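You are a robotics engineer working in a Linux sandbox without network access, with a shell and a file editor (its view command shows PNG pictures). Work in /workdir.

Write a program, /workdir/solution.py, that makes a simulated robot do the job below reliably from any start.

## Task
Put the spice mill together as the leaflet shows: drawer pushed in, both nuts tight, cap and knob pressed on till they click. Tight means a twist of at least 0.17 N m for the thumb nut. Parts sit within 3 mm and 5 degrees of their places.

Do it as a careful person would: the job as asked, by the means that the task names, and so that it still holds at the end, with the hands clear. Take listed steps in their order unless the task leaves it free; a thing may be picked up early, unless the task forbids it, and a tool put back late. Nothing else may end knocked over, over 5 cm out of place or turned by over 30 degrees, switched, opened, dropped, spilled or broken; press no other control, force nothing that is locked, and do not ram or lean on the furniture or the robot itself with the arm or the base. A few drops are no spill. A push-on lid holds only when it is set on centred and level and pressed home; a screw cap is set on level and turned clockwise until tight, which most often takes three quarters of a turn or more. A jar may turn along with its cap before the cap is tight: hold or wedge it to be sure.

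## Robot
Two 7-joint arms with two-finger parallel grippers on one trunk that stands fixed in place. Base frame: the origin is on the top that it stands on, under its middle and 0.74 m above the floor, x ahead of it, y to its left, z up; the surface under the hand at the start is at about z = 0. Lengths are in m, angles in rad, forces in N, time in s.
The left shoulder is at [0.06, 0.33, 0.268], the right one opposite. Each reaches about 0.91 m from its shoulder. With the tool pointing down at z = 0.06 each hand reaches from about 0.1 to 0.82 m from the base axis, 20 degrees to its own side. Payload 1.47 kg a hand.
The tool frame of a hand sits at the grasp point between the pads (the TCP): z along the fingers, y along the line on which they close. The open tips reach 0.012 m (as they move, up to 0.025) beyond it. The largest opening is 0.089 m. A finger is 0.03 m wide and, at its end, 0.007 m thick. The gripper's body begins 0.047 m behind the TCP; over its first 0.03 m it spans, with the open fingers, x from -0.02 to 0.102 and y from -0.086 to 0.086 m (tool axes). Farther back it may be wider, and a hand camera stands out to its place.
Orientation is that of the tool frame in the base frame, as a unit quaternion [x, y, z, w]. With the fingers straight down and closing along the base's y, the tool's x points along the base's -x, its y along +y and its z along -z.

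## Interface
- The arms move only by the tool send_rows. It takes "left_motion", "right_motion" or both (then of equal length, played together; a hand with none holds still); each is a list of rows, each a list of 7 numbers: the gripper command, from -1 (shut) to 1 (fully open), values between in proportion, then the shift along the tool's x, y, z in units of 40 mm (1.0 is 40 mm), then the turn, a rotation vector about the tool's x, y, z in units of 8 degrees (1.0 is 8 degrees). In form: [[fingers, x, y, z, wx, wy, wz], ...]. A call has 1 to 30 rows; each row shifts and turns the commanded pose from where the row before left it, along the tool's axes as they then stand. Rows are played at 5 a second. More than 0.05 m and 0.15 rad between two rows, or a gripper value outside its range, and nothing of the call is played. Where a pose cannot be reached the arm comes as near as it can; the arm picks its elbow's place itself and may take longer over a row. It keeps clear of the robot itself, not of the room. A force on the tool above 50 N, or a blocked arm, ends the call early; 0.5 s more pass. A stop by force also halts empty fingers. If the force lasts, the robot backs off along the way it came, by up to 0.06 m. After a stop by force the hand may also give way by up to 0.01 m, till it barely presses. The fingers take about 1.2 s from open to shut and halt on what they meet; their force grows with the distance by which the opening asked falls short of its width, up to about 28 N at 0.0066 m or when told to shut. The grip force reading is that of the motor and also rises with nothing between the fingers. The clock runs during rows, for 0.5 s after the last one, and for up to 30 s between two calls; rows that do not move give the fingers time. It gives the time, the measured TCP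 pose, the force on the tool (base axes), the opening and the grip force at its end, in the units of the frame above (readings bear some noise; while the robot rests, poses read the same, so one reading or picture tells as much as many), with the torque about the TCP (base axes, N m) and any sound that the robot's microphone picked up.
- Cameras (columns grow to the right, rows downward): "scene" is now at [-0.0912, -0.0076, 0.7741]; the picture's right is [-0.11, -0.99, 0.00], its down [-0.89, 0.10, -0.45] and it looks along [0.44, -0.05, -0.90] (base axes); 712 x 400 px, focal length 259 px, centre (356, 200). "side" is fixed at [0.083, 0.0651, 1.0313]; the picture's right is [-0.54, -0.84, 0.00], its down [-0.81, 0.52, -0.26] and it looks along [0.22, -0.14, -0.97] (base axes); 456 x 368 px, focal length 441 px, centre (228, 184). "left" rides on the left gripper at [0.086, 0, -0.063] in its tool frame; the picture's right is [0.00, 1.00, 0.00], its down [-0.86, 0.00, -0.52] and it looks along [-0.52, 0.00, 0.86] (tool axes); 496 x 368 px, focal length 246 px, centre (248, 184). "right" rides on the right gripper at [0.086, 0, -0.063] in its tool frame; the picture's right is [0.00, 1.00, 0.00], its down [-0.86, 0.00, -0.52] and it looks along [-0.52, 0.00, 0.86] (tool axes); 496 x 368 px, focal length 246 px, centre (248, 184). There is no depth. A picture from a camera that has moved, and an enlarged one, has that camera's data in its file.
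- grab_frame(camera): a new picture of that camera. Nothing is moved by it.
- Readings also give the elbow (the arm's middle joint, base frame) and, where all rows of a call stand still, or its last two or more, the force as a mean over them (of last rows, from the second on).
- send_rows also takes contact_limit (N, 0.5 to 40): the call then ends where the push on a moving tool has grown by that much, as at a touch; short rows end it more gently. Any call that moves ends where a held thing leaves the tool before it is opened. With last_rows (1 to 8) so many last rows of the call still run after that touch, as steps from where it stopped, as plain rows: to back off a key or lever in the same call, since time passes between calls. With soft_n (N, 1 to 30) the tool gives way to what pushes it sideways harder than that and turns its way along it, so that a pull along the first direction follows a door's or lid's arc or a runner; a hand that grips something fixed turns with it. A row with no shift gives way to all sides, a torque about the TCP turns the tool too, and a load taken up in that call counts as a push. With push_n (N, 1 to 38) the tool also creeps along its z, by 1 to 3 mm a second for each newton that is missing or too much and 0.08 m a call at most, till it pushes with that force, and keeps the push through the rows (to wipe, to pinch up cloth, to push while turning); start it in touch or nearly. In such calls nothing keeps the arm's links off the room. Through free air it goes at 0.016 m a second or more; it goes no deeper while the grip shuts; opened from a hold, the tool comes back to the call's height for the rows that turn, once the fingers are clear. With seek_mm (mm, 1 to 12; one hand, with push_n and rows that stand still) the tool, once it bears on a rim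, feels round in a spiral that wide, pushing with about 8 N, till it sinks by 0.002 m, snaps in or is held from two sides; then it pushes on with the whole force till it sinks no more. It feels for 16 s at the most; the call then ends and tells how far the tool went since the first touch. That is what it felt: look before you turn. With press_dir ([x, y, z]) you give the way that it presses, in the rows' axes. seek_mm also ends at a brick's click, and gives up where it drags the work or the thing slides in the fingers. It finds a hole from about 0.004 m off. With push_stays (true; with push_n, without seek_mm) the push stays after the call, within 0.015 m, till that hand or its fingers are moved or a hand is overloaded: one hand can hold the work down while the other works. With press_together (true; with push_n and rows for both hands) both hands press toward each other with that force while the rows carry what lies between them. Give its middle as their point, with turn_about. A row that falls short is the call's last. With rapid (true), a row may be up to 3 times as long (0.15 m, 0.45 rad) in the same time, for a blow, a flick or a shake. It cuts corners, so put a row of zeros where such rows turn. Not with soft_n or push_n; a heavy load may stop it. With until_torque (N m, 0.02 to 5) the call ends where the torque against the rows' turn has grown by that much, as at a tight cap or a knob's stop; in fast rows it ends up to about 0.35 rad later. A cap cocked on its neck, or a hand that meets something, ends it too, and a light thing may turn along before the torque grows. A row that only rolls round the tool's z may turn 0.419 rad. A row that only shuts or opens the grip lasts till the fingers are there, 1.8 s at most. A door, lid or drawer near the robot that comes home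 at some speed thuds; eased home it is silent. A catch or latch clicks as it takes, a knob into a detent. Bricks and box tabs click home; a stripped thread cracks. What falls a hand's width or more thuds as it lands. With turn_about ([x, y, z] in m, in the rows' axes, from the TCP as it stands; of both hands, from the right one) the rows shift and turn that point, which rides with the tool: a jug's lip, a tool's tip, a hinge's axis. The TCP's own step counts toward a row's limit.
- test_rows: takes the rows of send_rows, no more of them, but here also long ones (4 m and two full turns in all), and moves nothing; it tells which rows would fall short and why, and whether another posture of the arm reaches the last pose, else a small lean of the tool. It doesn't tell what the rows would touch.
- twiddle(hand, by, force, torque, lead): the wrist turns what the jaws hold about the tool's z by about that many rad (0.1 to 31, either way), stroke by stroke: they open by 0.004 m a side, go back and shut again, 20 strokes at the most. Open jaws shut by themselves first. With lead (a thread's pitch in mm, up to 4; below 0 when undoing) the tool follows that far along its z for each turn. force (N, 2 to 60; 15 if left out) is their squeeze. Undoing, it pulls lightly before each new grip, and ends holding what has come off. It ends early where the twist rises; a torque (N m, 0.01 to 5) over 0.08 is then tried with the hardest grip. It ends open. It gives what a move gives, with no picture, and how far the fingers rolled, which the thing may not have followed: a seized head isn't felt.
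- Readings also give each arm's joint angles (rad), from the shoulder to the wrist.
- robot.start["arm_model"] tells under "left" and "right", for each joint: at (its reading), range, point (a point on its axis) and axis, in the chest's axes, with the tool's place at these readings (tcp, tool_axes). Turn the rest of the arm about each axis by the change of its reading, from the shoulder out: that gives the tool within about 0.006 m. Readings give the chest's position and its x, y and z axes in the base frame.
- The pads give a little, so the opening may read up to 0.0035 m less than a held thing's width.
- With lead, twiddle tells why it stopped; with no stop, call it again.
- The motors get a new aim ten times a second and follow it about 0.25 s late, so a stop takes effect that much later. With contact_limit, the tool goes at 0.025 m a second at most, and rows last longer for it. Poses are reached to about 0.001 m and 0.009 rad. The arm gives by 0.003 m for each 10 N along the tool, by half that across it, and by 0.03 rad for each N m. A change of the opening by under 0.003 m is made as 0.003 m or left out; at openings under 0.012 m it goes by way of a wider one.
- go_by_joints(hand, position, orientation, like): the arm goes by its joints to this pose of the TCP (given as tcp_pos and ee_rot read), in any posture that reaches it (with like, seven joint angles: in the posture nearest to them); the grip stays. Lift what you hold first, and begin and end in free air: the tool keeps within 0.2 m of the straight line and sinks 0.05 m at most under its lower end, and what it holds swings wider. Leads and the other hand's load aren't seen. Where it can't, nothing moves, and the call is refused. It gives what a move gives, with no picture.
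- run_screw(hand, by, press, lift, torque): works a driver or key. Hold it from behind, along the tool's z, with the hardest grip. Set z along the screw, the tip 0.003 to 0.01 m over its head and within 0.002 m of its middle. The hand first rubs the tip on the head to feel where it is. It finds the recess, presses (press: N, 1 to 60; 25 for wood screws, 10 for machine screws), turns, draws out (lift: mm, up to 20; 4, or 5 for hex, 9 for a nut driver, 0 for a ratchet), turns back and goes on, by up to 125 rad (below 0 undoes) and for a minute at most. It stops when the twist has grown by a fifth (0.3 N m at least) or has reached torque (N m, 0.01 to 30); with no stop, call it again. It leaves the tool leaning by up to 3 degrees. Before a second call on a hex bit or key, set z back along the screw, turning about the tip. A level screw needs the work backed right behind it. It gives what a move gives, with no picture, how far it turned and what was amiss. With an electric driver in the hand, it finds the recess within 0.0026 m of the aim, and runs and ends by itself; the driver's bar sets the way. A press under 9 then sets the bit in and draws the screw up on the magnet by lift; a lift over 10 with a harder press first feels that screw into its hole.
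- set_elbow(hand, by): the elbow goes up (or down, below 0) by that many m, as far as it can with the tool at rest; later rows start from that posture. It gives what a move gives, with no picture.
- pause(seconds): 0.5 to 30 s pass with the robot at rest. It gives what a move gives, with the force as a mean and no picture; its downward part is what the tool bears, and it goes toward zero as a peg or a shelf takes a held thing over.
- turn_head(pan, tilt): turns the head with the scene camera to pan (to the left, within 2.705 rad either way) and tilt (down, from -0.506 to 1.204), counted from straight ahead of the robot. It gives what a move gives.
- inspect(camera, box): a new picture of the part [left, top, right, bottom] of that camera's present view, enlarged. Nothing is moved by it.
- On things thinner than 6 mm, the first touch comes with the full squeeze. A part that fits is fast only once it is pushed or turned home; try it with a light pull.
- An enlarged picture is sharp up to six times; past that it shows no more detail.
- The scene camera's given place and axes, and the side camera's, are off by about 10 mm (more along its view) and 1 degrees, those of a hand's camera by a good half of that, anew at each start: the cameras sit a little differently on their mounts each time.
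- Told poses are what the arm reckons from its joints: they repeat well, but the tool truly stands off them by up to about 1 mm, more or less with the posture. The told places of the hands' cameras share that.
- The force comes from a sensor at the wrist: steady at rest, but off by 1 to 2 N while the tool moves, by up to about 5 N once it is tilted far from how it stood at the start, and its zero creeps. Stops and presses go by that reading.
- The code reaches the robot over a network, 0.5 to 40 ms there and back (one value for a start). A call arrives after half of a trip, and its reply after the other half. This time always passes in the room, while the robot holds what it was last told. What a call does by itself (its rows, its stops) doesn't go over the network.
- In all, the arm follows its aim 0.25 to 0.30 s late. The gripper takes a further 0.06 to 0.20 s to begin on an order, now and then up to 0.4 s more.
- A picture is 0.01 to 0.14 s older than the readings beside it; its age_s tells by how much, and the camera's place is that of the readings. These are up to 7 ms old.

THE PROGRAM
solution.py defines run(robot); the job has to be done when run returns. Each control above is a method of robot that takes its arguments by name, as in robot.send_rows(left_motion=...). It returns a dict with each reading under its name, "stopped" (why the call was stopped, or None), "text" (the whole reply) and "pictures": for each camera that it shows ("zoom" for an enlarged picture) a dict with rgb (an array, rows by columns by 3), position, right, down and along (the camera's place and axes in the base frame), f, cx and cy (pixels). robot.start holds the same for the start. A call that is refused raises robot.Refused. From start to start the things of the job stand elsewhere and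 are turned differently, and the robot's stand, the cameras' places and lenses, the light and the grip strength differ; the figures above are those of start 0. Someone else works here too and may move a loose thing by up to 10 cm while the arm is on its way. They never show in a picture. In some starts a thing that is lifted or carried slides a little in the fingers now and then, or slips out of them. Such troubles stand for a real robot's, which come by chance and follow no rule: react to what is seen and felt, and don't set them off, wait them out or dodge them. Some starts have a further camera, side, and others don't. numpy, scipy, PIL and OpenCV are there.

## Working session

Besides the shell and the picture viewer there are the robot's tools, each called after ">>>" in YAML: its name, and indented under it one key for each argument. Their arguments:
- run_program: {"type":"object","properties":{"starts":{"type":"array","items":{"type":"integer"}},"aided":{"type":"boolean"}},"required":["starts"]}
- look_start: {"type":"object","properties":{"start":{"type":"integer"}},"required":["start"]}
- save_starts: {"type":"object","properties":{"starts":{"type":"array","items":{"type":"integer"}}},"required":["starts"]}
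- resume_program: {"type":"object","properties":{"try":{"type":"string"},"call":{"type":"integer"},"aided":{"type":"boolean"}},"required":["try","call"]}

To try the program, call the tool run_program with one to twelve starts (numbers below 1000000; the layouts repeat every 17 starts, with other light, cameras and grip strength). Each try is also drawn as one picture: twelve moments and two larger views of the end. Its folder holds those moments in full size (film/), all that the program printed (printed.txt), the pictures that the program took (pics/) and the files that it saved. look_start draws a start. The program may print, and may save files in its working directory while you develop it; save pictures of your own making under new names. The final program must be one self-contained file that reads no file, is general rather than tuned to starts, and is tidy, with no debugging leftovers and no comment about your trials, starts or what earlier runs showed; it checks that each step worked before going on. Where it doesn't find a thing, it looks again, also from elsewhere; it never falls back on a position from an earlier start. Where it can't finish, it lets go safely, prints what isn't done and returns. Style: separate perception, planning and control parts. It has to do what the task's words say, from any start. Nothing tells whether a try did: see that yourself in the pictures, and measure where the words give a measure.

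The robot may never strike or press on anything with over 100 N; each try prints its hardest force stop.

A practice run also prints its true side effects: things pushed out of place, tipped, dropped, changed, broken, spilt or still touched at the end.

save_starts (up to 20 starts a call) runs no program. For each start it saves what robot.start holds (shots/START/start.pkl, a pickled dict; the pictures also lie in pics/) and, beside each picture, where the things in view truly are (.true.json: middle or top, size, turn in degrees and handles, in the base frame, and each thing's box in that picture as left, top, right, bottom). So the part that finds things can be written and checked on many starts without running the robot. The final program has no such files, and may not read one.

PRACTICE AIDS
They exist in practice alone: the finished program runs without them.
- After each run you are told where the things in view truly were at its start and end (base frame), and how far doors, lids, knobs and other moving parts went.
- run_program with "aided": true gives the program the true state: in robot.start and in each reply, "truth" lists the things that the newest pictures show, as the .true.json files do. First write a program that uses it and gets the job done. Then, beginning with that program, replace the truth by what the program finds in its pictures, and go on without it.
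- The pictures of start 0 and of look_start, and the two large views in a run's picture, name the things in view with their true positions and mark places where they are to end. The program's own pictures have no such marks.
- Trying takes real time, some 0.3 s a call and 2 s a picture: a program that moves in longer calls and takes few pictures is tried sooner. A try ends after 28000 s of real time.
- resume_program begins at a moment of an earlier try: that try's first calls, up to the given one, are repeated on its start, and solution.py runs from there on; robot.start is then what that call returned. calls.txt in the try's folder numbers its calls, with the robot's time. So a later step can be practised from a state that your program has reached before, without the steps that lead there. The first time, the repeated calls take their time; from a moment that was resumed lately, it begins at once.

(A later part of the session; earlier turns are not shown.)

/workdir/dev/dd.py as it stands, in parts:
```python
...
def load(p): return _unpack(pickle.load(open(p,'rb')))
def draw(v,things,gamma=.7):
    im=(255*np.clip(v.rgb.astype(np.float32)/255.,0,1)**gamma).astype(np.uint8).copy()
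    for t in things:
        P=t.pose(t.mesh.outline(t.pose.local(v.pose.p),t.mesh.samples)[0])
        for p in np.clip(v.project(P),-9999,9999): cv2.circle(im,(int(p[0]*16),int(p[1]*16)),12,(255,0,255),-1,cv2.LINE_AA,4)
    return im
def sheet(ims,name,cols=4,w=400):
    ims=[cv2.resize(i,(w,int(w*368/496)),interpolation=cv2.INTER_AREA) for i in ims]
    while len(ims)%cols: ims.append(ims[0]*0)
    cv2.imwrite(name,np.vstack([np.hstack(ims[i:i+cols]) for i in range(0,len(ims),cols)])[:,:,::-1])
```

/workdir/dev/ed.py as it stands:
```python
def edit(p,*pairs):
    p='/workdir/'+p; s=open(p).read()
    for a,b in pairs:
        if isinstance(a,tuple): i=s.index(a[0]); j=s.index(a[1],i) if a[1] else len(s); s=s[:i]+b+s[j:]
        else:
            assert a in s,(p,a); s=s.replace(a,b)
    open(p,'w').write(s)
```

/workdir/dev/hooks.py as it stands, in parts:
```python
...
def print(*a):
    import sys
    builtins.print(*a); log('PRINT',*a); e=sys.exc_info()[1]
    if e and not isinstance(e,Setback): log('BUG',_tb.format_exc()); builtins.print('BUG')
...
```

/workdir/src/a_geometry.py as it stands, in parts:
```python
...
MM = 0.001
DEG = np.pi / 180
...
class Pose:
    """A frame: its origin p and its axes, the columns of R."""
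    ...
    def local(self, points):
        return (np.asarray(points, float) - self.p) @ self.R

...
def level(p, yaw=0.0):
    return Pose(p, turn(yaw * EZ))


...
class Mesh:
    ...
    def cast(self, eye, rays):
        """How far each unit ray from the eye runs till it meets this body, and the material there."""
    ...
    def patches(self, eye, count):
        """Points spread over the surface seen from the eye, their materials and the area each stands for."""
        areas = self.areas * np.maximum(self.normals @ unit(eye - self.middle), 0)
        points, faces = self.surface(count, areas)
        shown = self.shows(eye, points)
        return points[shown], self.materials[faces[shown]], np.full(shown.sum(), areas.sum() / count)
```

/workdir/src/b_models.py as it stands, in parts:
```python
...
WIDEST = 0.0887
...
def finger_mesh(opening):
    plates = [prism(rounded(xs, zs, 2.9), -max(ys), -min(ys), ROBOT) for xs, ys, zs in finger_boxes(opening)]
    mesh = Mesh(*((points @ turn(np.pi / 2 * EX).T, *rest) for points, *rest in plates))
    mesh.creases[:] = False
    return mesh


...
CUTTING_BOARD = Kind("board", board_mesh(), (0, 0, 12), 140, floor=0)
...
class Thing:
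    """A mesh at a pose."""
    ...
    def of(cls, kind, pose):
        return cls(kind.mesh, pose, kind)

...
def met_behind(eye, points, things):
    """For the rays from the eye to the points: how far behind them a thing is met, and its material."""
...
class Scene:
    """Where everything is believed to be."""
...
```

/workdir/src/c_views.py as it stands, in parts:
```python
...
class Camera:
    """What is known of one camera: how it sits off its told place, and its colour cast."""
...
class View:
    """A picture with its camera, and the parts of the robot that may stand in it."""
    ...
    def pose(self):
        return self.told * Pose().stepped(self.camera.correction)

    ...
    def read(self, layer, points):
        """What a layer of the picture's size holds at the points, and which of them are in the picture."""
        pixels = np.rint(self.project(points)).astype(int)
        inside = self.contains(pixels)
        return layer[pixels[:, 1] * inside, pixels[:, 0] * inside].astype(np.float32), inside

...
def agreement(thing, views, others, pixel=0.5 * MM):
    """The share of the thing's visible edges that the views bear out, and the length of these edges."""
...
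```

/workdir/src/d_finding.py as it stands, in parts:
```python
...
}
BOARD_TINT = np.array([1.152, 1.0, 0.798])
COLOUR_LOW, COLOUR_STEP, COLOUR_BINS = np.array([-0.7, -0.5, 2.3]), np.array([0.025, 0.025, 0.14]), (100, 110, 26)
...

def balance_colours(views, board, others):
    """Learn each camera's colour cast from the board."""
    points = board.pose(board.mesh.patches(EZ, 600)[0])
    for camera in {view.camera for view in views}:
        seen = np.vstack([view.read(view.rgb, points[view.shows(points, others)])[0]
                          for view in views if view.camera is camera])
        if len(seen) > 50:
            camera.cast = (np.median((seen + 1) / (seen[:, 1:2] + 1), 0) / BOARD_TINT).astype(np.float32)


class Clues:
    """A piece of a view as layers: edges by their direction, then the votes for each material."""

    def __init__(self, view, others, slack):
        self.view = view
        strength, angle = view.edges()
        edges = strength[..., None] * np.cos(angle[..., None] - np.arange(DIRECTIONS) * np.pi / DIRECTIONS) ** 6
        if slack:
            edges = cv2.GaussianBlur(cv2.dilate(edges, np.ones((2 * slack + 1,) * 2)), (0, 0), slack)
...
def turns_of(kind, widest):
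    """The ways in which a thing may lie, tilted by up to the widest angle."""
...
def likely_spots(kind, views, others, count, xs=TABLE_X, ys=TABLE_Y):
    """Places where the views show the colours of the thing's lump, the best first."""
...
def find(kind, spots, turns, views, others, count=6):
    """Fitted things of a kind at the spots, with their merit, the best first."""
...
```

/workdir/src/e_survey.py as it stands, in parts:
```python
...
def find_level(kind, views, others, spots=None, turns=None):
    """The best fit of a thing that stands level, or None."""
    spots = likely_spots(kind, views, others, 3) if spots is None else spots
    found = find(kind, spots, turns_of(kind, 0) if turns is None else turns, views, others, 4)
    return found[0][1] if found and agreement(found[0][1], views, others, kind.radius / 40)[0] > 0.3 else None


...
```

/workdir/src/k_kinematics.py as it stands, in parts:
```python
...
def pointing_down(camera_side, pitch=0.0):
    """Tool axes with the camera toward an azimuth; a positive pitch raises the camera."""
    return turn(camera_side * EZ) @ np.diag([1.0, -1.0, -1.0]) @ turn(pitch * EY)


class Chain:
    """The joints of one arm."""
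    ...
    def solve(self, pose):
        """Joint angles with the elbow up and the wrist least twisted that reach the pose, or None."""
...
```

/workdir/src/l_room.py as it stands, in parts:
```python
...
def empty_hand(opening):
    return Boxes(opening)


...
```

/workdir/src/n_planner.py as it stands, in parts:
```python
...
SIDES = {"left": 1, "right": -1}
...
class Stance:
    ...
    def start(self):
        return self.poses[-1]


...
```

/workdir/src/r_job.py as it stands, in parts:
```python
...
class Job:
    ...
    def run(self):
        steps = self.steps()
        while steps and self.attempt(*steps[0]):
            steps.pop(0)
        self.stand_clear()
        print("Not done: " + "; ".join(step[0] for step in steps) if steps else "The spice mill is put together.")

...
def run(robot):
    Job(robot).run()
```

```bash
cd /workdir && ls runs | tr '\n' ' '; echo; cat dev/boot.py | head -50; sed -n 1,80p src/n_planner.py
```

```text
002_start0 003_start0 004_start0 005_start0 006_start7 006_start9 007_start0 007_start17 008_start0 009_start0 010_start0 011_start0 012_start0 013_start0 014_start0 015_start0 016_start0 017_start0 018_start0 019_start0 020_start0 021_start0 022_start10 022_start27 023_start34 023_start35 023_start36 023_start37 023_start38 023_start39 023_start40 023_start41 023_start42 024_start43 024_start44 024_start45 024_start46 024_start47 024_start48 024_start49 024_start50 025_start0 026_start0 027_start0 028_start0 029_start0 030_start0 031_start0 032_start0 033_start0 033_start12 033_start14 033_start16 033_start2 033_start3 033_start6 033_start7 034_start6 035_start14 036_start0 037_start0 038_start0 039_start1 039_start10 039_start11 039_start13 039_start15 039_start4 039_start5 039_start8 039_start9 040_start1 041_start1 042_start1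 043_start12 043_start13 043_start14 043_start16 043_start2 043_start3 043_start4 043_start6 043_start9 044_start3 045_start3 046_start3 047_start3 048_start3 049_start3 050_start3 051_start3 052_start3 053_start51 053_start52 053_start53 053_start54 053_start55 053_start56 053_start58 053_start59 053_start60 053_start61 053_start62 053_start66 
"""full un-aided boot: fixtures + calibration, on the data set"""
from dims import *
st=pickle.load(open('/workdir/shots/0/start.pkl','rb')); CH={s:Chain(st['arm_model'][s],Pose([0,0,.268])) for s in('left','right')}
STAT=[Thing(mast_mesh(),Pose())]+[Thing(pedestal_mesh(),Pose([.06,y,0])) for y in(.33,-.33)]
KIND={'mill drawer':DRAWER,'cone spindle':SPINDLE,'burr ring':RING,'mill hopper':HOPPER,'thumb nut':NUT,'setting wheel':WHEEL,'mill crank':CRANK,'spindle cap':CAP,'crank knob':KNOB,'spice mill case':CASE,'spice mill board':CUTTING_BOARD,'spice mill leaflet':LEAFLET}
def bodies(l,V):
    for v,(t,s,p,o,z) in zip(V,ds(l)[0]):
        P={k:Pose([.30,g*.46,.38],pointing_down(0)) for k,g in(('left',1),('right',-1))}
        if p is not None: P[s]=Pose(*p)
        if t in('head','survey'): v.body=v.body+[x for k in P for x in CH[k].body(CH[k].solve(P[k]))[:5]]
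def judge(th,T):
    c=[t for t in T if KIND[t['name']] is th.kind]
    if not c: return 0,0,0
    t=min(c,key=lambda t:norm(th.middle-t['centre']))
    return norm(th.middle-t['centre'])*1000,abs(th.pose.tilt/DEG-t['tilt']),0 if th.kind.is_round else abs(wrap(th.pose.yaw-t['yaw']*DEG,np.pi if th.kind in(HOPPER,CUTTING_BOARD) else 2*np.pi))/DEG
def boot(l,show=False):
    t0=time.time(); cams,V,T=views(l); bodies(l,V); things=list(STAT); txt=f'{l:2d}'
    head=V[0]; hands=[v for v in V if v.tag=='survey']; wide=[head]+hands; close=[v for v in V if v.tag=='case']
    board=find_level(CUTTING_BOARD,hands,things); balance_colours(wide,board,STAT); things.append(board)
    fing={'left':[],'right':[]}; hc=[cams['left'],cams['right']]
    for v in V:
        if v.tag=='fingers':
            f=v.body[0]; f.kind=Kind('fingers',f.mesh,(0,0,0),15); fing[v.side].append((f,v)); v.body=[]
    txt+=' f'+str(np.round([calibrate_on_fingers(cams[s],fing[s]) for s in fing],2))
    case=find_level(CASE,hands,things); board=find_level(CUTTING_BOARD,hands,STAT+[case],[board.middle]); things=STAT+[board,case]
    adjust([(case,close+hands,level_doubt(.01,.05),.6*MM),(board,hands,level_doubt(.01,.05),.6*MM)],things,.008,hc)
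    face_case(case,close,things[:-1])
    aim_camera(head,[case,board],STAT)
    adjust([(t,[head],[3e-4]*3+[1e-3]*3,.3*MM) for t in(case,board)],things,.006,[cams['scene']])
    rest,leaf=find_surroundings(board,wide,things); things+=[rest,leaf]
    txt+=' | case %.1f %.1f board %.1f leaf %.0f %.0f'%(*judge(case,T)[::2],judge(board,T)[0],*judge(leaf,T)[::2])
    txt+=' ag '+str(np.round([agreement(case,close,things)[0],agreement(case,[head],things)[0],agreement(board,[head],things)[0],*[agreement(t,wide,things,t.kind.radius/40)[0] for t in things[3:]]],2))
    print(txt,round(time.time()-t0),flush=True)
    pickle.dump(({k:(c.correction,c.cast) for k,c in cams.items()},[(t.kind.name,t.pose.p,t.pose.R) for t in things[3:]]),open(f'boot/{l}.pkl','wb'))
    if show: sheet([draw(head,things[3:])[:,450:1700]],'/workdir/pics/m.png',1,1300)
def booted(l):
    cams,V,T=views(l); bodies(l,V); c,p=pickle.load(open(f'/workdir/dev/boot/{l}.pkl','rb')); K={k.name:k for k in(CUTTING_BOARD,CASE,REST,LEAFLET)}
    for k in c: cams[k].correction,cams[k].cast=c[k]
    return cams,V,T,STAT+[Thing.of(K[n],Pose(a,b)) for n,a,b in p]
if __name__=='__main__':
    for l in map(int,sys.argv[1:]): boot(l,len(sys.argv)==2)
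# ======================================================================================
# Planning: what a hand is to do
# ======================================================================================
SIDES = {"left": 1, "right": -1}
LENS, SIGHT = np.array([86, 0, -63]) * MM, turn(-27 * DEG * EY) @ EZ
KNOB_STACK = 48 * MM
CLOCK = np.arange(12) * 30 * DEG
LIFT = [0.015 * EZ, 0.04 * EZ, 0.075 * EZ]
# Where the left hand surveys the table from: its place, its camera's side and its pitch in degrees.
OVERLOOKS = [((0.40, 0.20, 0.38), 0, 8), ((0.36, 0.27, 0.36), -90, 15), ((0.30, 0.08, 0.36), -30, -5)]
# Places of the left hand that a route may lead through.
HUBS = [(0.36, 0.14, 0.32), (0.34, -0.08, 0.30), (0.42, 0.34, 0.32)]


def looking_at(point, distance, camera_side, pitch):
    R = pointing_down(camera_side, pitch)
    return Pose(point - R @ (LENS + distance * SIGHT), R)


def cheapest(options, plan, patience=24, is_sound=bool):
    """The cheapest sound one of the first plans found. An option is a cost and the planning function's arguments."""
    best = None
    for cost, *arguments in sorted(options, key=lambda option: option[0]):
        if patience == 0 or best and cost >= best.cost:
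            break
        if found := plan(*arguments):
            found, patience = copy.copy(found), patience - 1
            found.cost += cost
            best = found if (not best or found.cost < best.cost) and is_sound(found) else best
    return best


class Stance:
    """How an arm brings its tool to a pose: from the last of the offsets of its way, where it has these joints."""

    def __init__(self, side, tool, way, joints, opening=None, cost=0.0):
        self.side, self.tool, self.way, self.joints = side, tool, way, joints
        self.opening, self.cost = opening, cost

    @property
    def poses(self):
        return [self.tool] + [self.tool.shifted(offset) for offset in self.way]

    @property
    def start(self):
        return self.poses[-1]


class Transfer:
    """A grasp, the stance in which it is taken, and the stance in which the part is let go."""

    def __init__(self, grasp, take, leave):
        self.grasp, self.take, self.leave, self.cost = grasp, take, leave, take.cost + leave.cost
        self.mounts = False


class Planner:
    def __init__(self, chains, scene):
        self.chains, self.scene = chains, scene
        self.rests = {side: self.in_the_open(side, (0.27, 0.5, 0.38), 0, 0) for side in SIDES}
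        resting = {side: chains[side].body(rest.joints) + [empty_hand(WIDEST).body(rest.tool)]
                   for side, rest in self.rests.items()}
        self.arms = {side: resting[other] + shunned(chains[side], chains[other])
                     for side, other in itertools.permutations(SIDES)}
        self.hubs = {side: [self.in_the_open(side, place, 0, 0).joints for place in HUBS] for side in SIDES}
        self.barred, self.leeway, self.busy = [], 0.0, None

    def in_the_open(self, side, place, camera_side, pitch):
        """A stance high over the table, given as for the left arm."""
        tool = Pose(np.array(place) * [1, SIDES[side], 1], pointing_down(SIDES[side] * camera_side * DEG, pitch * DEG))
        return Stance(side, tool, [], self.chains[side].solve(tool))

    def bar(self, stance):
        """Rule out a stance that did not work, and those close to it."""
        self.barred.append((stance.side, stance.tool))

    def rooms(self, things):
        return {side: Room(things + self.arms[side]) for side in SIDES}

    def strain(self, side, p, R):
```

```bash
cd /workdir && sed -n 80,260p src/n_planner.py; grep -n "class Scene" -A75 src/b_models.py
```

```text
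    def strain(self, side, p, R):
        """How awkward tool poses are for an arm."""
        out = (p - 0.15 * R[..., 2] - self.chains[side].points[0])[..., :2]
        reach = np.linalg.norm(out, axis=-1)
        return (4 * (reach - 0.42) ** 2 + 6 * np.maximum(reach - 0.64, 0) + 0.1 * (1 - dots(out, R[..., :2, 0]) / reach)
                + 2.2 * (1 + R[..., 2, 2]) + 0.15 * (side != self.busy))

    def is_barred(self, side, tool):
        return any(side == other and norm(tool.step_to(pose) * np.repeat([1, 0.06], 3)) < 0.025
                   for other, pose in self.barred)

    def reach(self, side, tool, way, room):
        """The stance for a tool pose and its way, if the arm can take it."""
        key = side, *np.rint(np.r_[tool.p * 60, tool.R.ravel() * 8, np.ravel(way) * 60])
        if key in room.out_of_reach or self.is_barred(side, tool):
            return None
        chain = self.chains[side]
        joints, cost = chain.solve(tool), 0.0
        for offset in [0 * EZ, *way]:
            joints = joints if joints is None else chain.follow(tool.shifted(offset), joints)
            if joints is None or room.for_arm(chain, joints) < 0:
                room.out_of_reach.add(key)
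                return None
            cost = max(cost, 0.15 * abs(joints[4]) + 3 * max(0, 0.4 - abs(joints[5])) + max(0, joints[3] - 2.75) * 3)
        return Stance(side, tool, way, joints, cost=cost)

    def stance(self, side, tool, way, width, room, gripped=(), spares=(16 * MM, 8 * MM)):
        """The stance in which the fingers open and shut on something of a width, if there is room for it."""
        shut = room.for_hand(tool, empty_hand(width))
        if shut < -self.leeway:
            return None
        gaps = {}
        for opening in (min(width + spare, WIDEST) for spare in spares):
            gap, boxes = shut, empty_hand(opening)
            for pose in (tool.shifted(offset) for offset in [0 * EZ, *way]):
                if gap >= -self.leeway:
                    gap = min([gap, room.for_hand(pose, boxes)] + [boxes.gap(pose, thing.cloud) for thing in gripped])
            gaps[opening] = gap
            if gap > 3 * MM:
                break
        opening = max(gaps, key=gaps.get)
        stance = self.reach(side, tool, way, room) if gaps[opening] >= -self.leeway else None
        if stance:
            stance.opening = opening
            stance.cost += 1.5 * max(0, 1 - gaps[opening] / (7 * MM)) ** 2
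        return stance

    def transfer(self, thing, leaving, upright):
        """The best way to take a thing such that leaving(side, grasp) finds a stance to let it go in."""
        places, turns, widths, costs, families = grasp_table(thing.kind)
        p, R = thing.pose(places), thing.pose.R @ turns
        low = p[:, 2] + R[:, 2, 2] * tip_reach(widths) - abs(R[:, 2, 0]) * 15.6 * MM - abs(R[:, 2, 1]) * widths / 2
        floor = ground(thing.corners, self.scene.fixed).min()
        likely = np.flatnonzero((R[:, 2, 2] < -0.38) & (abs(R[:, 2, 1]) < 0.5) & (low > floor))
        rooms, leaves = self.rooms(self.scene.without(thing)), {}
        lifts = (0.015, 0.04, 0.075 if thing.middle[2] < CASE_TOP else 0.11)

        def plan(side, k):
            grasp = Grasp(Pose(places[k], turns[k]), widths[k], (side, families[k]))
            if leaves.get(grasp.family, True) is None:
                return None
            tool = thing.pose * grasp.pose
            up = unit(EZ - tool.R[2, 1] * tool.R[:, 1])
            take = self.stance(side, tool, [up * lift for lift in lifts], grasp.width, rooms[side], [thing])
            if take and grasp.family not in leaves:
                leaves[grasp.family] = leaving(side, grasp)
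            return take and leaves[grasp.family] and Transfer(grasp, take, leaves[grasp.family])

        def is_sound(transfer):
            return self.has_route(transfer.take, transfer.grasp.load(thing.kind), [thing])

        costs = costs[likely] + (R[likely, 2, 1] / 0.25) ** 2 + upright * (1 + turns[likely, 2, 2])
        return cheapest([(cost, side, k) for side in SIDES for cost, k in
                         zip(costs + self.strain(side, p[likely], R[likely]), likely)], plan, 40, is_sound)

    def seating(self, seat, side, grasp, room):
        """The stance in which a held part is let go at its seat."""
        place, short = self.scene.place_of(seat), seat.short * (seat.kind is DRAWER)
        if seat.kind is NUT and (grasp.pose.R[2, 2] > -0.98 or norm(grasp.pose.p[:2]) > 7 * MM):
            return None
        way = [place.R @ (seat.way - short) * share for share in (0.25, 0.5, 1)]
        way.append(way[-1] + 0.04 * EZ)

        def plan(pose, tool):
            part = [] if seat.kind is DRAWER else [Thing.of(seat.kind, pose)]
            stance = self.stance(side, tool, way, grasp.width, room, part, (12 * MM, 8 * MM))
            if stance and seat.kind is NUT:
                stance.roll = self.free_roll(stance, place.p, room)
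                stance.cost += 1 - 0.15 * stance.roll + norm(grasp.pose.p[:2]) / (5 * MM)
                return stance if stance.roll > 1.5 else None
            return stance

        poses = [place * level(short, yaw) for yaw in seat.yaws]
        options = [(self.strain(side, tool.p, tool.R), pose, tool)
                   for pose in poses if (tool := pose * grasp.pose).R[2, 2] < 0.1]
        return cheapest(options, plan, 24 if seat.kind is NUT else 8)

    def free_roll(self, stance, axis, room):
        """How far the tool can turn clockwise about the upright through a point."""
        most = TWIST_LIMIT - 0.1 - self.chains[stance.side].twist(stance.joints)
        for angle in np.arange(0.2, most, 0.2):
            if room.for_hand(stance.tool.turned(-angle * EZ, axis), empty_hand(stance.opening)) < 0:
                return angle - 0.2
        return most

    def screwing(self, seat, nut):
        """The stance in which the upright tool begins a stroke on a nut that is at its seat."""
        rooms, handle = self.rooms(self.scene.without(nut)), HANDLES[NUT][0]
        grasp = Grasp(Pose((11 * MM + tip_reach(handle.width)) * EZ, pointing_down(0)), handle.width)
        return cheapest([(0, side) for side in SIDES], lambda side: self.seating(seat, side, grasp, rooms[side]))

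    def seat_rooms(self):
        """The rooms at the mill, once whatever lies loose in the way is cleared."""
        return self.rooms(self.scene.fixed + self.scene.mill)

    def mounting(self, thing, seat):
        rooms = self.seat_rooms()
        transfer = self.transfer(thing, lambda side, grasp: self.seating(seat, side, grasp, rooms[side]), True)
        if transfer:
            transfer.mounts = True
        return transfer

    def sweep(self, stance, load=None):
        """What the hand and its load pass through in a stance."""
        boxes = Boxes(stance.opening, load)
        return [(pose, boxes) for pose in stance.poses]

    def in_the_way(self, sweep, things):
        return [thing for thing in things if thing.kind is not CUTTING_BOARD and swept_gap(sweep, thing.cloud) < 4 * MM]

    def free_spots(self, thing, sweep):
        """Level places in easy reach where a thing can lie clear of all else and of a sweep, each with its cost."""
        others, offsets = self.scene.without(thing), thing.mesh.points - thing.mesh.middle
        radius = max(np.linalg.norm(offsets[:, :2], axis=1).max(), offsets[:, 2].max())
        spots = np.array([(x, y, 0) for x in np.arange(0.13, 0.55, 0.015) for y in np.arange(-0.45, 0.45, 0.015)])
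        around = np.array([heading(angle) for angle in np.arange(8) * np.pi / 4])
        heights = ground(spots[:, None] + around * (radius + 8 * MM), others)
        spots[:, 2] = heights[:, 0]
        points = Room(others).points
        gaps, far = (cKDTree(points[(points[:, 2] > low) & (points[:, 2] < 0.13), :2]).query(spots[:, :2])[0]
                     for low in (-1, 0.07))
        reach = np.max([-abs(np.linalg.norm((spots - chain.points[0])[:, :2], axis=1) - 0.36)
                        for chain in self.chains.values()], 0)
        costs = (2 * np.maximum(0, 1 - (gaps - radius) / 0.05) ** 2 + 2 * np.maximum(0, 1 - far / 0.13) ** 2
                 + 20 * reach ** 2 + 0.5 * np.linalg.norm(spots - thing.middle, axis=1)
                 + 0.3 * (spots[:, 2] < BOARD_TOP))
        shape = np.vstack([around * share * (radius + 0.015) + z * EZ
                           for share in (0.5, 1) for z in np.linspace(0.005, 2 * radius, 3)])
        found = []
        for k in np.argsort(costs):
            is_free = np.ptp(heights[k]) == 0 and gaps[k] > radius + 0.012 and spots[k, 2] < CASE_TOP
            if (is_free and all(norm(spots[k] - spot) > 0.028 for _, spot in found)
                    and swept_gap(sweep, spots[k] + shape) > 0):
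                found.append((costs[k], spots[k]))
                if len(found) == 24:
                    break
        return found

    def setting_down(self, kind, side, grasp, upright, spots, room, yaws=CLOCK):
        """The stance in which a held part is set down on one of the spots, upright or else on its side."""
        def askew(pitch):
            tilt = Pose(R=pointing_down(0, pitch) @ grasp.pose.R.T).tilt
            return tilt / safe_tilt(kind) if upright else abs(tilt - (97 if kind is SPINDLE else 90) * DEG) / (12 * DEG)

        options = []
        for pitch in np.arange(-30, 61, 5) * DEG:
            part = Thing.of(kind, Pose(R=pointing_down(0, pitch)) * grasp.pose.inverse())
            tool = Pose(-np.r_[part.middle[:2], part.cloud[:, 2].min()], pointing_down(0, pitch))
            heights = tool(empty_hand(grasp.width).corners)[..., 2].min(1)
            drop = max(0, MM - heights[:6].min(), 6 * MM - heights[6:].min())
            if askew(pitch) <= 1 and drop < (6 if upright else 12) * MM:
                tools = [(cost, level(spot + drop * EZ, yaw) * tool) for cost, spot in spots for yaw in yaws]
                options += [(cost + askew(pitch) ** 2 + drop / (4 * MM) + self.strain(side, pose.p, pose.R), pose)
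                            for cost, pose in tools]
        return cheapest(options, lambda tool: self.stance(side, tool, LIFT, grasp.width, room,
                                                          [Thing.of(kind, tool * grasp.pose.inverse())]), 3)

    def laying_down(self, side, held, grasp):
        """A stance in which a held part is set down in any way on a free spot."""
        spots, room = self.free_spots(held, ()), self.rooms(self.scene.things)[side]
        return (self.setting_down(held.kind, side, grasp, True, spots, room)
226:class Scene:
227-    """Where everything is believed to be."""
228-
229-    def __init__(self):
230-        self.forget()
231-
232-    def forget(self):
233-        """Keep nothing but the robot's own mast and pedestals."""
234-        self.fixed = [Thing(mast_mesh(), Pose())] + [Thing(pedestal_mesh(), Pose((0.06, y, 0))) for y in (0.33, -0.33)]
235-        self.mill, self.loose = [], []
236-
237-    @property
238-    def case(self):
239-        return self.mill[0]
240-
241-    @property
242-    def things(self):
243-        return self.fixed + self.mill + self.loose
244-
245-    def without(self, *things):
246-        return [thing for thing in self.things if thing not in things]
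247-
248-    def first(self, kind):
249-        return next(thing for thing in self.things if thing.kind is kind)
250-
251-    def missing(self):
252-        """The kinds of the parts that are not accounted for."""
253-        return list((Counter(seat.kind for seat in SEATS) - Counter(thing.kind for thing in self.things)).elements())
254-
255-    def on_spindle(self, pose):
256-        """The pose, shifted sideways to the head of the spindle."""
257-        return pose.shifted((self.first(SPINDLE).pose(SPINDLE_SQUARE) - pose.p) * [1, 1, 0])
258-
259-    def place_of(self, seat):
260-        """Where a part belongs, as the part that takes it stands now."""
261-        if seat.kind is KNOB:
262-            return self.first(CRANK).pose * Pose(CRANK_PIN)
263-        pose = self.case.pose * Pose(seat.place)
264-        return self.on_spindle(pose) if seat.kind in (WHEEL, CRANK, CAP) else pose
265-
266-    def whole_mill(self, but=None):
267-        """The case with the parts on it, as one thing."""
268-        solids = [(self.case.pose.local(t.pose(t.mesh.points)), t.mesh.faces, t.mesh.materials)
269-                  for t in self.mill if t is not but or t is self.case]
270-        kind = Kind("mill", Mesh(*solids), CASE.lump / MM, CASE.radius / MM, floor=CASE.floor)
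271-        kind.mesh.samples = 300 + sum(thing.mesh.samples for thing in self.mill[:5])
272-        return Thing.of(kind, self.case.pose)
273-
274-    def move_mill(self, pose):
275-        motion = level(pose.p, pose.yaw) * level(self.case.pose.p, self.case.pose.yaw).inverse()
276-        for thing in self.mill:
277-            thing.pose = motion * thing.pose
```

```bash
cd /workdir && cat src/p_mover.py; ls runs/053_start53/ -d; ls -la runs/053_start53/pics | sed -n 1,5p; cat runs/053_start53/printed.txt
```

```text
# ======================================================================================
# Control: going to stances, taking parts up, and working them in
# ======================================================================================
PECKS = [heading(angle)[:2] * radius * MM for radius, count in ((0, 1), (0.9, 5), (1.8, 8))
         for angle in radius + np.arange(count) * 2 * np.pi / count]
GIVE = 0.2 * MM  # how far the tool yields to each newton from the side


class Mover:
    """Moves one arm at a time; the other waits at its side."""

    def __init__(self, rig, planner):
        self.rig, self.planner, self.scene = rig, planner, planner.scene

    @contextlib.contextmanager
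    def relying_on(self, stance):
        """A setback in this block rules the stance out."""
        try:
            yield
        except Setback:
            self.planner.bar(stance)
            raise

    def go(self, hand, stance):
        """Take a hand to the start of a stance; tells whether there was a route."""
        is_empty = stance.opening is not None and not hand.load
        if is_empty:
            hand.set_opening(min(hand.asked, max(stance.opening, 15 * MM)))
        for up, across, down in self.planner.routes(hand.side, hand.joints, hand.opening, hand.load, stance):
            if hand.can_follow([hand.aim.raised(up), *across[::-len(across) // 18][::-1], *stance.poses[::-1]]):
                break
        else:
            return False
        hand.stance = None
        if up:
            hand.nudge(up * EZ, 30 * MM)
        hand.follow(hand.along(across))
        if down:
            hand.nudge(-down * EZ, 20 * MM)
        hand.anchor(stance.joints)
        hand.stance = stance
        if is_empty:
            hand.set_opening(stance.opening)
        return True

    def park(self, hand):
        rest = self.planner.rests[hand.side]
        if norm(hand.pose.step_to(rest.tool)) > 0.03 and not self.go(hand, rest):
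            rises = np.arange(rest.tool.p[2] + 0.03 - hand.pose.p[2], 0, -0.05)
            hand.nudge(next((rise for rise in rises if hand.can_follow([hand.aim.raised(rise)])), 0) * EZ)
            hand.swing(rest.tool, rest.joints)
        elif np.abs(hand.joints - rest.joints).max() > 1:
            hand.swing(rest.tool, rest.joints)
        hand.stance = rest

    def travel(self, stance):
        """Bring a hand to where the way of a stance begins, and return that hand."""
        if not stance:
            raise NoWay("there is no room for the hand")
        hand, self.planner.busy = self.rig.hands[stance.side], stance.side
        for other in self.rig.hands.values():
            if other is not hand:
                self.park(other)
        with self.relying_on(stance):
            if not self.go(hand, stance):
                self.park(hand)
                if not self.go(hand, stance):
                    raise NoWay("there is no free way for the arm")
        return hand

    def withdraw(self, hand):
        """Go back along the way of the hand's stance; without a load, let go of whatever is gripped."""
        stance = hand.stance
        if stance and stance.way:
            if not hand.load:
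                hand.set_opening(stance.opening)
            corner, start = stance.poses[-2:]
            for goal, leg in ((corner, unit(stance.way[-2])), (start, unit(start.p - corner.p))):
                if (left := (goal.p - hand.pose.p) @ leg) > 2 * MM:
                    hand.nudge(left * leg, 12 * MM)

    def close_in(self, hand, tool):
        """Feel the way from the start of the hand's stance to a tool pose."""
        with self.relying_on(hand.stance):
            hand.creep(tool.shifted(hand.stance.way[-2]), 5 * MM)
            hand.creep(tool, 3.5 * MM)

    def grip(self, hand, width):
        hand.set_opening(0)
        if not hand.holds(width):
            self.planner.bar(hand.stance)
            raise Setback("the fingers did not shut on the part")

    def pick(self, hand, thing, grasp):
        self.close_in(hand, thing.pose * grasp.pose)
        self.grip(hand, grasp.width)
        self.scene.loose.remove(thing)
        hand.load, hand.width, hand.source = grasp.load(thing.kind), grasp.width, hand.stance
        self.withdraw(hand)

    def release(self, hand, among):
        """Let go of the load, which then counts among the given things, and go straight up from it."""
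        thing, stance = hand.held, hand.stance
        among.append(thing)
        hand.set_opening(stance.opening)
        if unit(stance.way[0]) @ EZ < 0.5:
            hand.stance = Stance(hand.side, hand.pose, [0.04 * EZ, 0.08 * EZ], hand.joints, stance.opening)
        self.withdraw(hand)
        return thing

    def put_down(self, stance):
        hand = self.travel(stance)
        if not hand.feel(stance.poses[1], 4, 5 * MM):
            hand.feel(stance.tool, 3, 3 * MM)
        return self.release(hand, self.scene.loose)

    def work_in(self, hand, tool, out, limit=3.0, overrun=2.5 * MM, slack=3.5 * MM):
        """Feel the load home to a tool pose against the direction out: yield to its guides, peck round on an edge."""
        across = turn_between(EZ, out)[:, :2]
        calm, best, offset = hand.force, np.inf, np.zeros(2)
        for _ in range(24):
            hand.feel(tool.shifted(across @ offset - overrun * out), limit)
            left, aside = (hand.pose.p - tool.p) @ out, (hand.force - calm) @ across
            if left < slack:
                return
            if left < best - MM:
                best, centre, pecks, yields = left, offset, iter(PECKS), 0
            if norm(aside) > 1.7 and yields < 3:
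                offset = centre = (hand.pose.p - tool.p) @ across + GIVE * aside
                yields += 1
            elif (peck := next(pecks, None)) is not None:
                offset = centre + peck
            else:
                break
            hand.nudge(2 * MM * out)
            hand.feel(tool.shifted(across @ offset + (left + 2 * MM) * out), limit)
        raise Setback(f"the {hand.load.kind.name} does not go into its place")

    def come_clear(self):
        """After a setback: back out, and put what is held where it was taken from, or else on a free spot."""
        for hand in self.rig.hands.values():
            self.withdraw(hand)
            if hand.load and self.planner.is_barred(hand.side, hand.source.tool):
                self.put_down(self.planner.laying_down(hand.side, hand.held, hand.grasp) or hand.source)
            elif hand.load:
                self.put_down(hand.source)
runs/053_start53/
total 43180
drwxr-xr-x 2 agent agent  12288 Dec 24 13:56 .
drwxr-xr-x 4 agent agent   4096 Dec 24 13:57 ..
-rw-r--r-- 1 agent agent    194 Jan  1  1970 000_left.json
-rw-r--r-- 1 agent agent 314642 Jan  1  1970 000_left.png
Trying to look the table over: there is no free way for the arm.
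Trying to look the table over: there is no free way for the arm.
Trying to look the table over: there is no free way for the arm.
Trying to look the table over: there is no free way for the arm.
Trying to look the table over: there is no free way for the arm.
Trying to look the table over: there is no free way for the arm.
Not done: look the table over; turn the case to face the robot; put the drawer in; push the drawer home; put the spindle in; put the burr ring in; put the hopper on; start the first nut; tighten the first nut; start the second nut; tighten the second nut; put the setting wheel on; put the crank on; put the cap on; press the cap till it clicks; put the knob on; press the knob till it clicks
```

```bash
cd /workdir && cat > dev/first.py <<'EOF'
"""the first overview of a run, from its pics folder"""
exec(open('/workdir/dev/dd.py').read())
import json,sys
from PIL import Image
cv2.setNumThreads(1)
_st=pickle.load(open('/workdir/shots/0/start.pkl','rb')); CH={s:Chain(_st['arm_model'][s],Pose([0,0,.268])) for s in('left','right')}
def tile(f):
    d=json.load(open(f)); d['rgb']=np.array(Image.open(f[:-4]+'png').convert('RGB')); return d
def first(run,k=0):
    fs=sorted(glob.glob(f'/workdir/runs/{run}/pics/*_zoom.json'),key=lambda f:int(os.path.basename(f).split('_')[0]))[k:k+14]; T=[tile(f) for f in fs]
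    cams={'head':Camera(.01,.017),'left':Camera(.005,.01),'right':Camera(.005,.01)}
    P={k:Pose([.27,g*.5,.38],pointing_down(0)) for k,g in SIDES.items()}
    def body(name,P):
        b=[]
        for s in P:
            q=CH[s].solve(P[s]); b+=[Thing(finger_mesh(WIDEST),P[s]),*CH[s].body(q)[:5]]
            if s!=name: b+=[empty_hand(WIDEST).body(P[s]),*CH[s].body(q)[5:]]
        return b
    V=[View.of(cams['head'],[T[0:3],T[3:6]],body('scene',P))]
    for s,t in(('left',T[6:10]),('right',T[10:14])):
        V.append(View.of(cams[s],[t[:2],t[2:]],body(s,{**P,s:Pose([.4,SIDES[s]*.2,.38],pointing_down(0,8*DEG))})))
    n=int(run.split('start')[1])%17
    tr=json.load(open(glob.glob(f'/workdir/shots/{n}/pics/*scene*.true.json')[0]))
    return V,tr
EOF
cat > /tmp/a.py <<'EOF'
exec(open('/workdir/dev/first.py').read())
V,tr=first('053_start53'); print(type(tr), (tr if isinstance(tr,list) else list(tr.values())[0])[:1])
fr=Scene().fixed
spots=likely_spots(CUTTING_BOARD,V[1:],fr,8); print(np.array(spots)*1000, CUTTING_BOARD.radius)
for m,t in find(CUTTING_BOARD,spots[:3],turns_of(CUTTING_BOARD,0),V[1:],fr,4): print(m,t.middle*1000,t.pose.yaw/DEG,agreement(t,V[1:],fr,CUTTING_BOARD.radius/40))
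b=find_level(CUTTING_BOARD,V[1:],fr)
sheet([draw(v,[b]) for v in V],'/workdir/pics/m.png',2,700)
EOF
python3 /tmp/a.py; grep -n "CUTTING_BOARD =" -B3 -A6 src/b_models.py
```

```text
136-        self.lump, self.radius = np.array(lump) * MM, radius * MM
137-
138-
139:CUTTING_BOARD = Kind("board", board_mesh(), (0, 0, 12), 140, floor=0)
140-REST = Kind("rest", rest_mesh(), (0, 0, 8), 20, is_round=True, floor=BOARD_TOP)
141-LEAFLET = Kind("leaflet", leaflet_mesh(), (0, 70, 132), 140, floor=0)
142-CASE = Kind("case", case_mesh(), (0, 0, 70), 60, floor=BOARD_TOP)
143-DRAWER = Kind("drawer", drawer_mesh(), (0, 44, 20), 42)
144-SPINDLE = Kind("spindle", spindle_mesh(), (0, 0, 15), 14, is_round=True)
145-RING = Kind("burr ring", ring_mesh(), (0, 0, 16), 24, is_round=True)Traceback (most recent call last):
  File "/tmp/a.py", line 2, in <module>
    V,tr=first('053_start53'); print(type(tr), (tr if isinstance(tr,list) else list(tr.values())[0])[:1])
                                               ~~~~~~~~~~~~~~~~~~~~~~~~~~~~~~~~~~~~~~~~~~~~~~~~~~~~~^^^^
TypeError: 'float' object is not subscriptable
```

```bash
cd /workdir && sed -i "s/print(type(tr).*$/print(str(tr)[:600])/" /tmp/a.py && python3 /tmp/a.py
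```

```text
{'time_s': 0.0, 'things': [{'name': 'spice mill case', 'centre': [0.333, -0.042, 0.058], 'size': [0.18, 0.12, 0.091], 'yaw': -91.0, 'tilt': 0, 'foot_top_z': [0.012, 0.103], 'box': [291, 121, 370, 187]}, {'name': 'mill drawer', 'centre': [0.192, -0.396, 0.029], 'size': [0.094, 0.126, 0.042], 'yaw': -19.0, 'tilt': 9, 'foot_top_z': [-0.003, 0.062], 'handles': [[0.173, -0.45, 0.02]], 'box': [451, 164, 498, 202]}, {'name': 'cone spindle', 'centre': [0.384, 0.093, 0.067], 'size': [0.034, 0.034, 0.109], 'yaw': -148.0, 'tilt': 0, 'foot_top_z': [0.012, 0.121], 'box': [267, 129, 284, 158]}, {'name': 'bu
[[ 560.  -20.   12.]
 [ 600. -180.   12.]] 0.14
2.6887298 [ 620.  -176.7    6.9] 98.40319123986448 (np.float64(0.4990002521973627), np.float64(1.4682532502365366))
2.6722455 [ 607.6 -188.4    6.8] -88.09805193150531 (np.float64(0.4478256610521062), np.float64(0.6087988888475196))
2.018785 [638.2   3.5   6.9] 75.2910063206746 (np.float64(0.4640375370267396), np.float64(1.3123869325347053))
1.7936016 [ 719.1 -120.4    6.9] 156.7625527478059 (np.float64(0.44698953489180127), np.float64(1.1406948157077768))
```

View /workdir/pics/m.png

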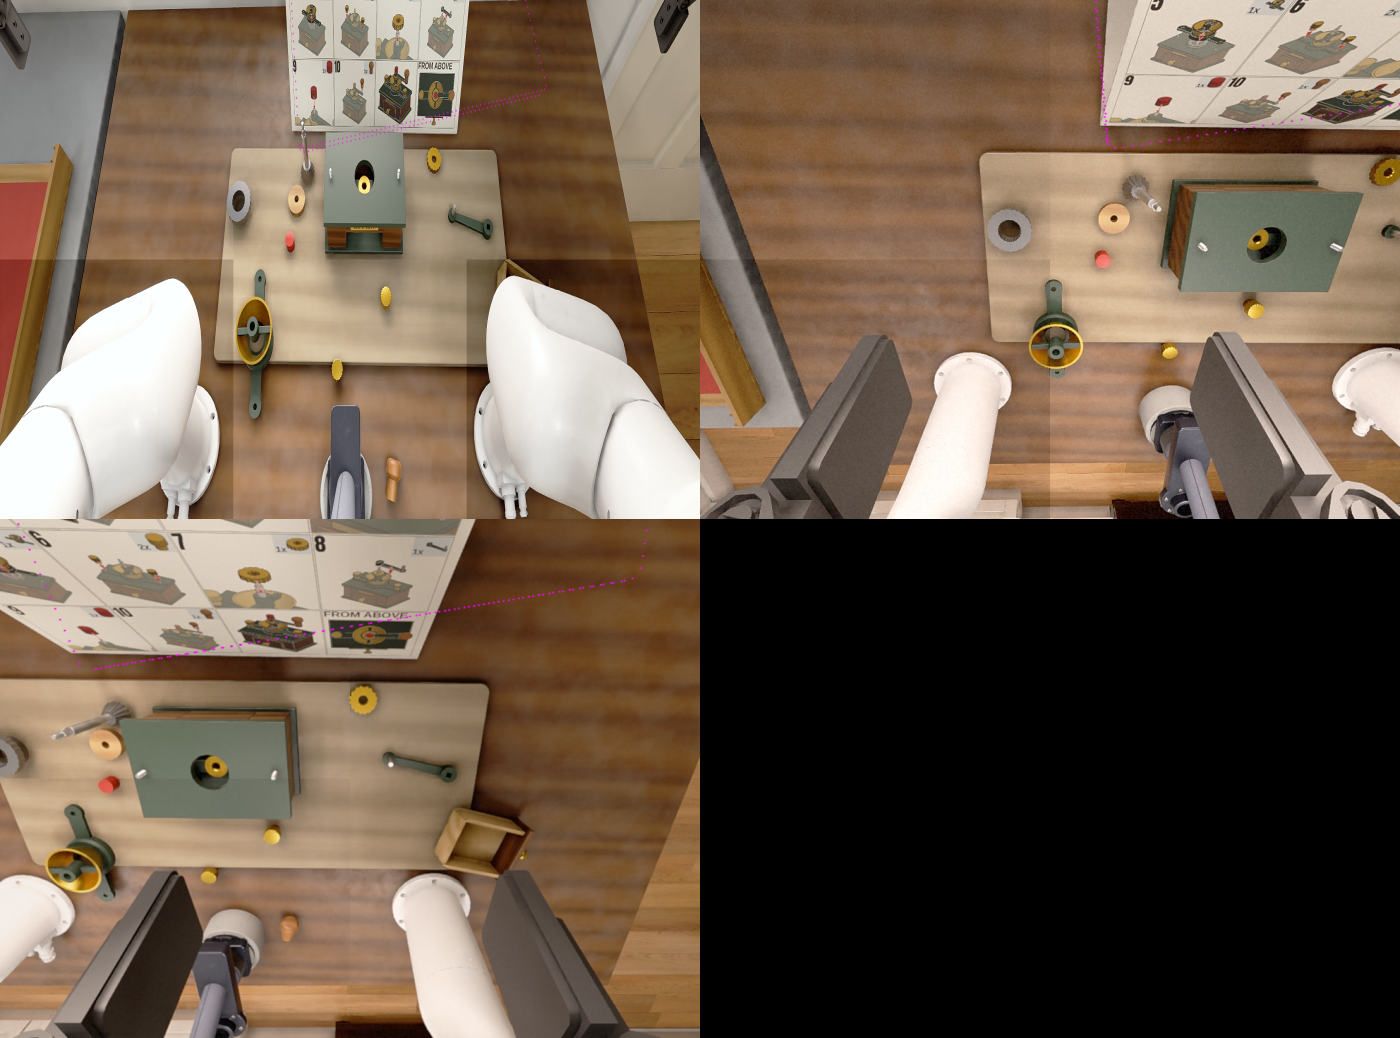

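```bash
cd /workdir && cat > /tmp/a.py <<'EOF'
exec(open('/workdir/dev/first.py').read())
np.set_printoptions(precision=2,suppress=True,linewidth=200)
for run in sys.argv[1:]:
    try: V,tr=first(run)
    except Exception as e: print(run,'ERR',e); continue
    t=[t for t in tr['things'] if 'board' in t['name']][0]
    b=Thing.of(CUTTING_BOARD,level((*t['centre'][:2],0),t['yaw']*DEG)); fr=Scene().fixed
    balance_colours(V,b,fr); txt=run
    for v in V[1:]:
        out=[v.camera.cast[[0,2]]]
        f=v.body[0] if v is V[1] else [x for x in v.body if len(x.mesh.points)==len(v.body[0].mesh.points)][1]
        for things in([f],fr[1:]):
            P=np.vstack([th.pose(th.mesh.patches(th.pose.local(v.pose.p),600)[0]) for th in things])
            s,ins=v.read(v.rgb,P); s=s[ins]; s=s[s.max(1)<250]
            out.append((np.median((s+1)/(s[:,1:2]+1),0)/v.camera.cast)[[0,2]] if len(s) else None)
        txt+=' | '+' '.join(map(str,out))
    print(txt,flush=True)
EOF
nproc; ls runs | grep -E "^(033|039|053)" | xargs -P 8 -n 4 python3 /tmp/a.py
```

```text
2
033_start2 | [0.97 1.02] [1.05 0.97] [1.04 0.97] | [0.94 1.05] [1.04 0.97] [1.05 0.96]
033_start0 | [0.98 1.  ] [1.01 1.04] [1.02 1.  ] | [0.97 1.01] [1.06 0.96] [1.03 1.  ]
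039_start1 | [0.98 1.04] [1.   1.01] [1.02 0.98] | [0.97 1.05] [1.1  0.89] [1.04 0.95]
039_start9 | [1.03 0.98] [1.04 1.04] [1.02 0.98] | [1.06 0.96] [1.13 0.94] [1.04 0.98]
053_start54 | [1.   1.03] [1.   1.08] [1. 1.] | [1.08 1.01] [1.06 1.04] [1.   1.01]
053_start59 | [0.98 1.04] [1.26 0.86] [1.04 0.95] | [0.96 1.09] [1.08 0.95] [1.04 0.94]
039_start15 | [1.04 0.97] [1.08 0.9 ] [1.01 0.99] | [1.03 0.95] [1.07 0.9 ] [1.02 0.99]
053_start66 | [1.02 0.97] [1.04 0.98] [1. 1.] | [1.05 0.94] [1.21 0.85] [1.01 1.  ]
033_start3 | [0.99 1.04] [1.08 0.96] [1.02 0.98] | [1.07 1.  ] [1.16 0.91] [1.02 0.96]
039_start10 | [1.04 0.95] [1. 1.] [1.01 1.  ] | [1.   0.95] [1.22 0.82] [1.04 0.97]
053_start55 | [1.01 1.01] [1.06 0.99] [1.04 0.98] | [0.96 1.03] [1.08 0.96] [1.04 0.97]
053_start51 | [0.97 1.02] [1.06 0.95] [1.03 0.98] | [1.02 0.99] [1.09 0.94] [1.03 0.99]
033_start12 | [0.98 1.06] [1.02 0.99] [1.03 0.96] | [0.96 1.06] [1.05 0.94] [1.05 0.95]
039_start4 | [1.01 0.99] [1.02 1.01] [1.02 1.  ] | [1.1  0.96] [1.11 0.96] [1.01 1.  ]
053_start60 | [1.   0.98] [1.06 0.95] [1.04 0.98] | [0.99 0.99] [1.1  0.86] [1.04 0.96]
053_start56 | [0.95 1.05] [1.06 0.99] [1.04 0.98] | [0.98 1.03] [1.07 0.97] [1.05 0.97]
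039_start11 | [1.03 1.  ] [1.03 1.  ] [1.02 1.  ] | [1.01 1.01] [1.13 0.86] [1.03 0.98]
033_start6 | [1.02 1.02] [1.23 0.85] [1.04 0.98] | [1.   1.02] [1.08 0.96] [1.05 0.97]
033_start14 | [0.95 1.02] [1.02 1.01] [1.04 0.99] | [0.97 1.03] [1.06 0.92] [1.03 0.99]
053_start52 | [0.97 1.05] [1.03 0.97] [1.03 0.96] | [0.94 1.07] [1.09 0.94] [1.05 0.95]
053_start61 | [1.08 0.98] [1.06 0.99] [1.02 0.98] | [1.   1.02] [1.17 0.82] [1.05 0.95]
039_start5 | [0.98 1.  ] [1.01 1.  ] [1.02 0.99] | [0.98 1.  ] [1.16 0.85] [1.04 0.97]
053_start53 | [1.09 0.94] [1.07 0.95] [1.01 1.  ] | [1.09 0.92] [1.16 0.89] [1.01 1.01]
033_start7 | [0.99 0.99] [1.02 1.02] [1.03 0.99] | [1.   1.01] [1.06 0.93] [1.03 0.98]
039_start13 | [0.95 1.09] [0.99 1.02] [1.03 0.97] | [0.97 1.05] [1.06 0.96] [1.03 0.97]
053_start58 | [1.   1.07] [0.99 1.06] [1.03 0.97] | [1.03 1.01] [1.18 0.88] [1.03 0.98]
033_start16 | [1.01 0.96] [1.01 1.01] [0.99 1.02] | [1.03 0.96] [1.09 0.91] [1.01 1.  ]
053_start62 | [1.04 0.98] [1.   1.01] [1.01 1.  ] | [1.04 0.98] [1.16 0.87] [1.02 0.99]
039_start8 | [1.01 1.06] [1.22 0.87] [1.02 0.95] | [1.02 1.05] [1.13 0.91] [1.03 0.95]
```

```bash
cd /workdir && cat > /tmp/e.py <<'EOF'
exec(open('/workdir/dev/ed.py').read())
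edit('src/d_finding.py',
('''BOARD_TINT = np.array([1.152, 1.0, 0.798])''','''BOARD_TINT, ROBOT_TINT = np.array([1.152, 1.0, 0.798]), np.array([1.03, 1.0, 0.98])'''),
(('def balance_colours','class Clues'),'''def balance_colours(views, things, tint, others):
    """Learn each camera's colour cast from things whose tint is known."""
    samples = {view.camera: [] for view in views}
    for view, thing in itertools.product(views, things):
        points = thing.pose(thing.mesh.patches(thing.pose.local(view.pose.p), 600)[0])
        unhidden = met_behind(view.pose.p, points, others)[0] > -1.5 * MM
        rgb, inside = view.read(view.rgb, points[unhidden])
        samples[view.camera] += list(rgb[inside & (rgb.max(1, initial=0) < 250)] + 1)
    for camera, seen in samples.items():
        if len(seen) > 50:
            camera.cast = (np.median([rgb / rgb[1] for rgb in seen], 0) / tint).astype(np.float32)


'''))
EOF
cat dev/ed.py; grep -n "def met_behind" -A22 src/a_geometry.py; grep -n "def pedestal_mesh" -A8 src/b_models.py; grep -n "def body" -A10 src/k_kinematics.py;  grep -n "def limbs" -A14 src/k_kinematics.py
```

```text
def edit(p,*pairs):
    p='/workdir/'+p; s=open(p).read()
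    for a,b in pairs:
        if isinstance(a,tuple): i=s.index(a[0]); j=s.index(a[1],i) if a[1] else len(s); s=s[:i]+b+s[j:]
        else:
            assert a in s,(p,a); s=s.replace(a,b)
    open(p,'w').write(s)
124:def pedestal_mesh():
125-    return Mesh(cylinder(64, 0, 10, ROBOT, sides=16), cylinder(47, 10, 200, ROBOT, sides=12))
126-
127-
128-class Kind:
129-    """A kind of thing. Its lump is the ball (middle and radius in mm) that shows best from afar.
130-
131-    A kind with a floor stands level at that height; the others may lie in any way.
132-    """
84:    def body(self, joints):
85-        """Things that stand for the arm's links."""
86-        links = []
87-        for start, end, radius in self.limbs(joints):
88-            size = np.array([radius, -0.6 * radius, norm(end - start) + 0.6 * radius]) / MM
89-            pose = Pose(start, turn_between(EZ, end - start + 1e-9 * EZ))
90-            links.append(Thing(Mesh(cylinder(*size, ROBOT, sides=8)), pose))
91-        return links
42:    def limbs(self, joints):
43-        """The links from the shoulder to the gripper, each as its two ends and its radius."""
44-        tool, points, axes = self.forward(joints)
45-        shoulder = points[0] - np.sign(points[0, 1]) * 55 * MM * axes[1]
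46-        forearm = points[4] + axes[4] * (axes[4] @ (points[3] - points[4])) * 0.75
47-        knees = [points[0] - 70 * MM * EZ, shoulder, points[0] + 0.7 * (points[2] - points[0]), points[3], forearm,
48-                 points[4], points[6] - 70 * MM * tool.R[:, 2], tool([0, 0, -0.13])]
49-        return list(zip(knees, knees[1:], np.array([56, 56, 58, 58, 52, 52, 45]) * MM))
50-
51-    def follow(self, pose, joints, swivel=None, margin=0.14):
52-        """Joint angles near the given ones that reach the pose, or None."""
53-        weights = np.array([1, 1, 1, 0.3, 0.3, 0.3])
54-        low, high = self.limits[:, 0] + margin, self.limits[:, 1] - margin
55-        for count in range(40):
56-            tool, points, axes = self.forward(joints)
```

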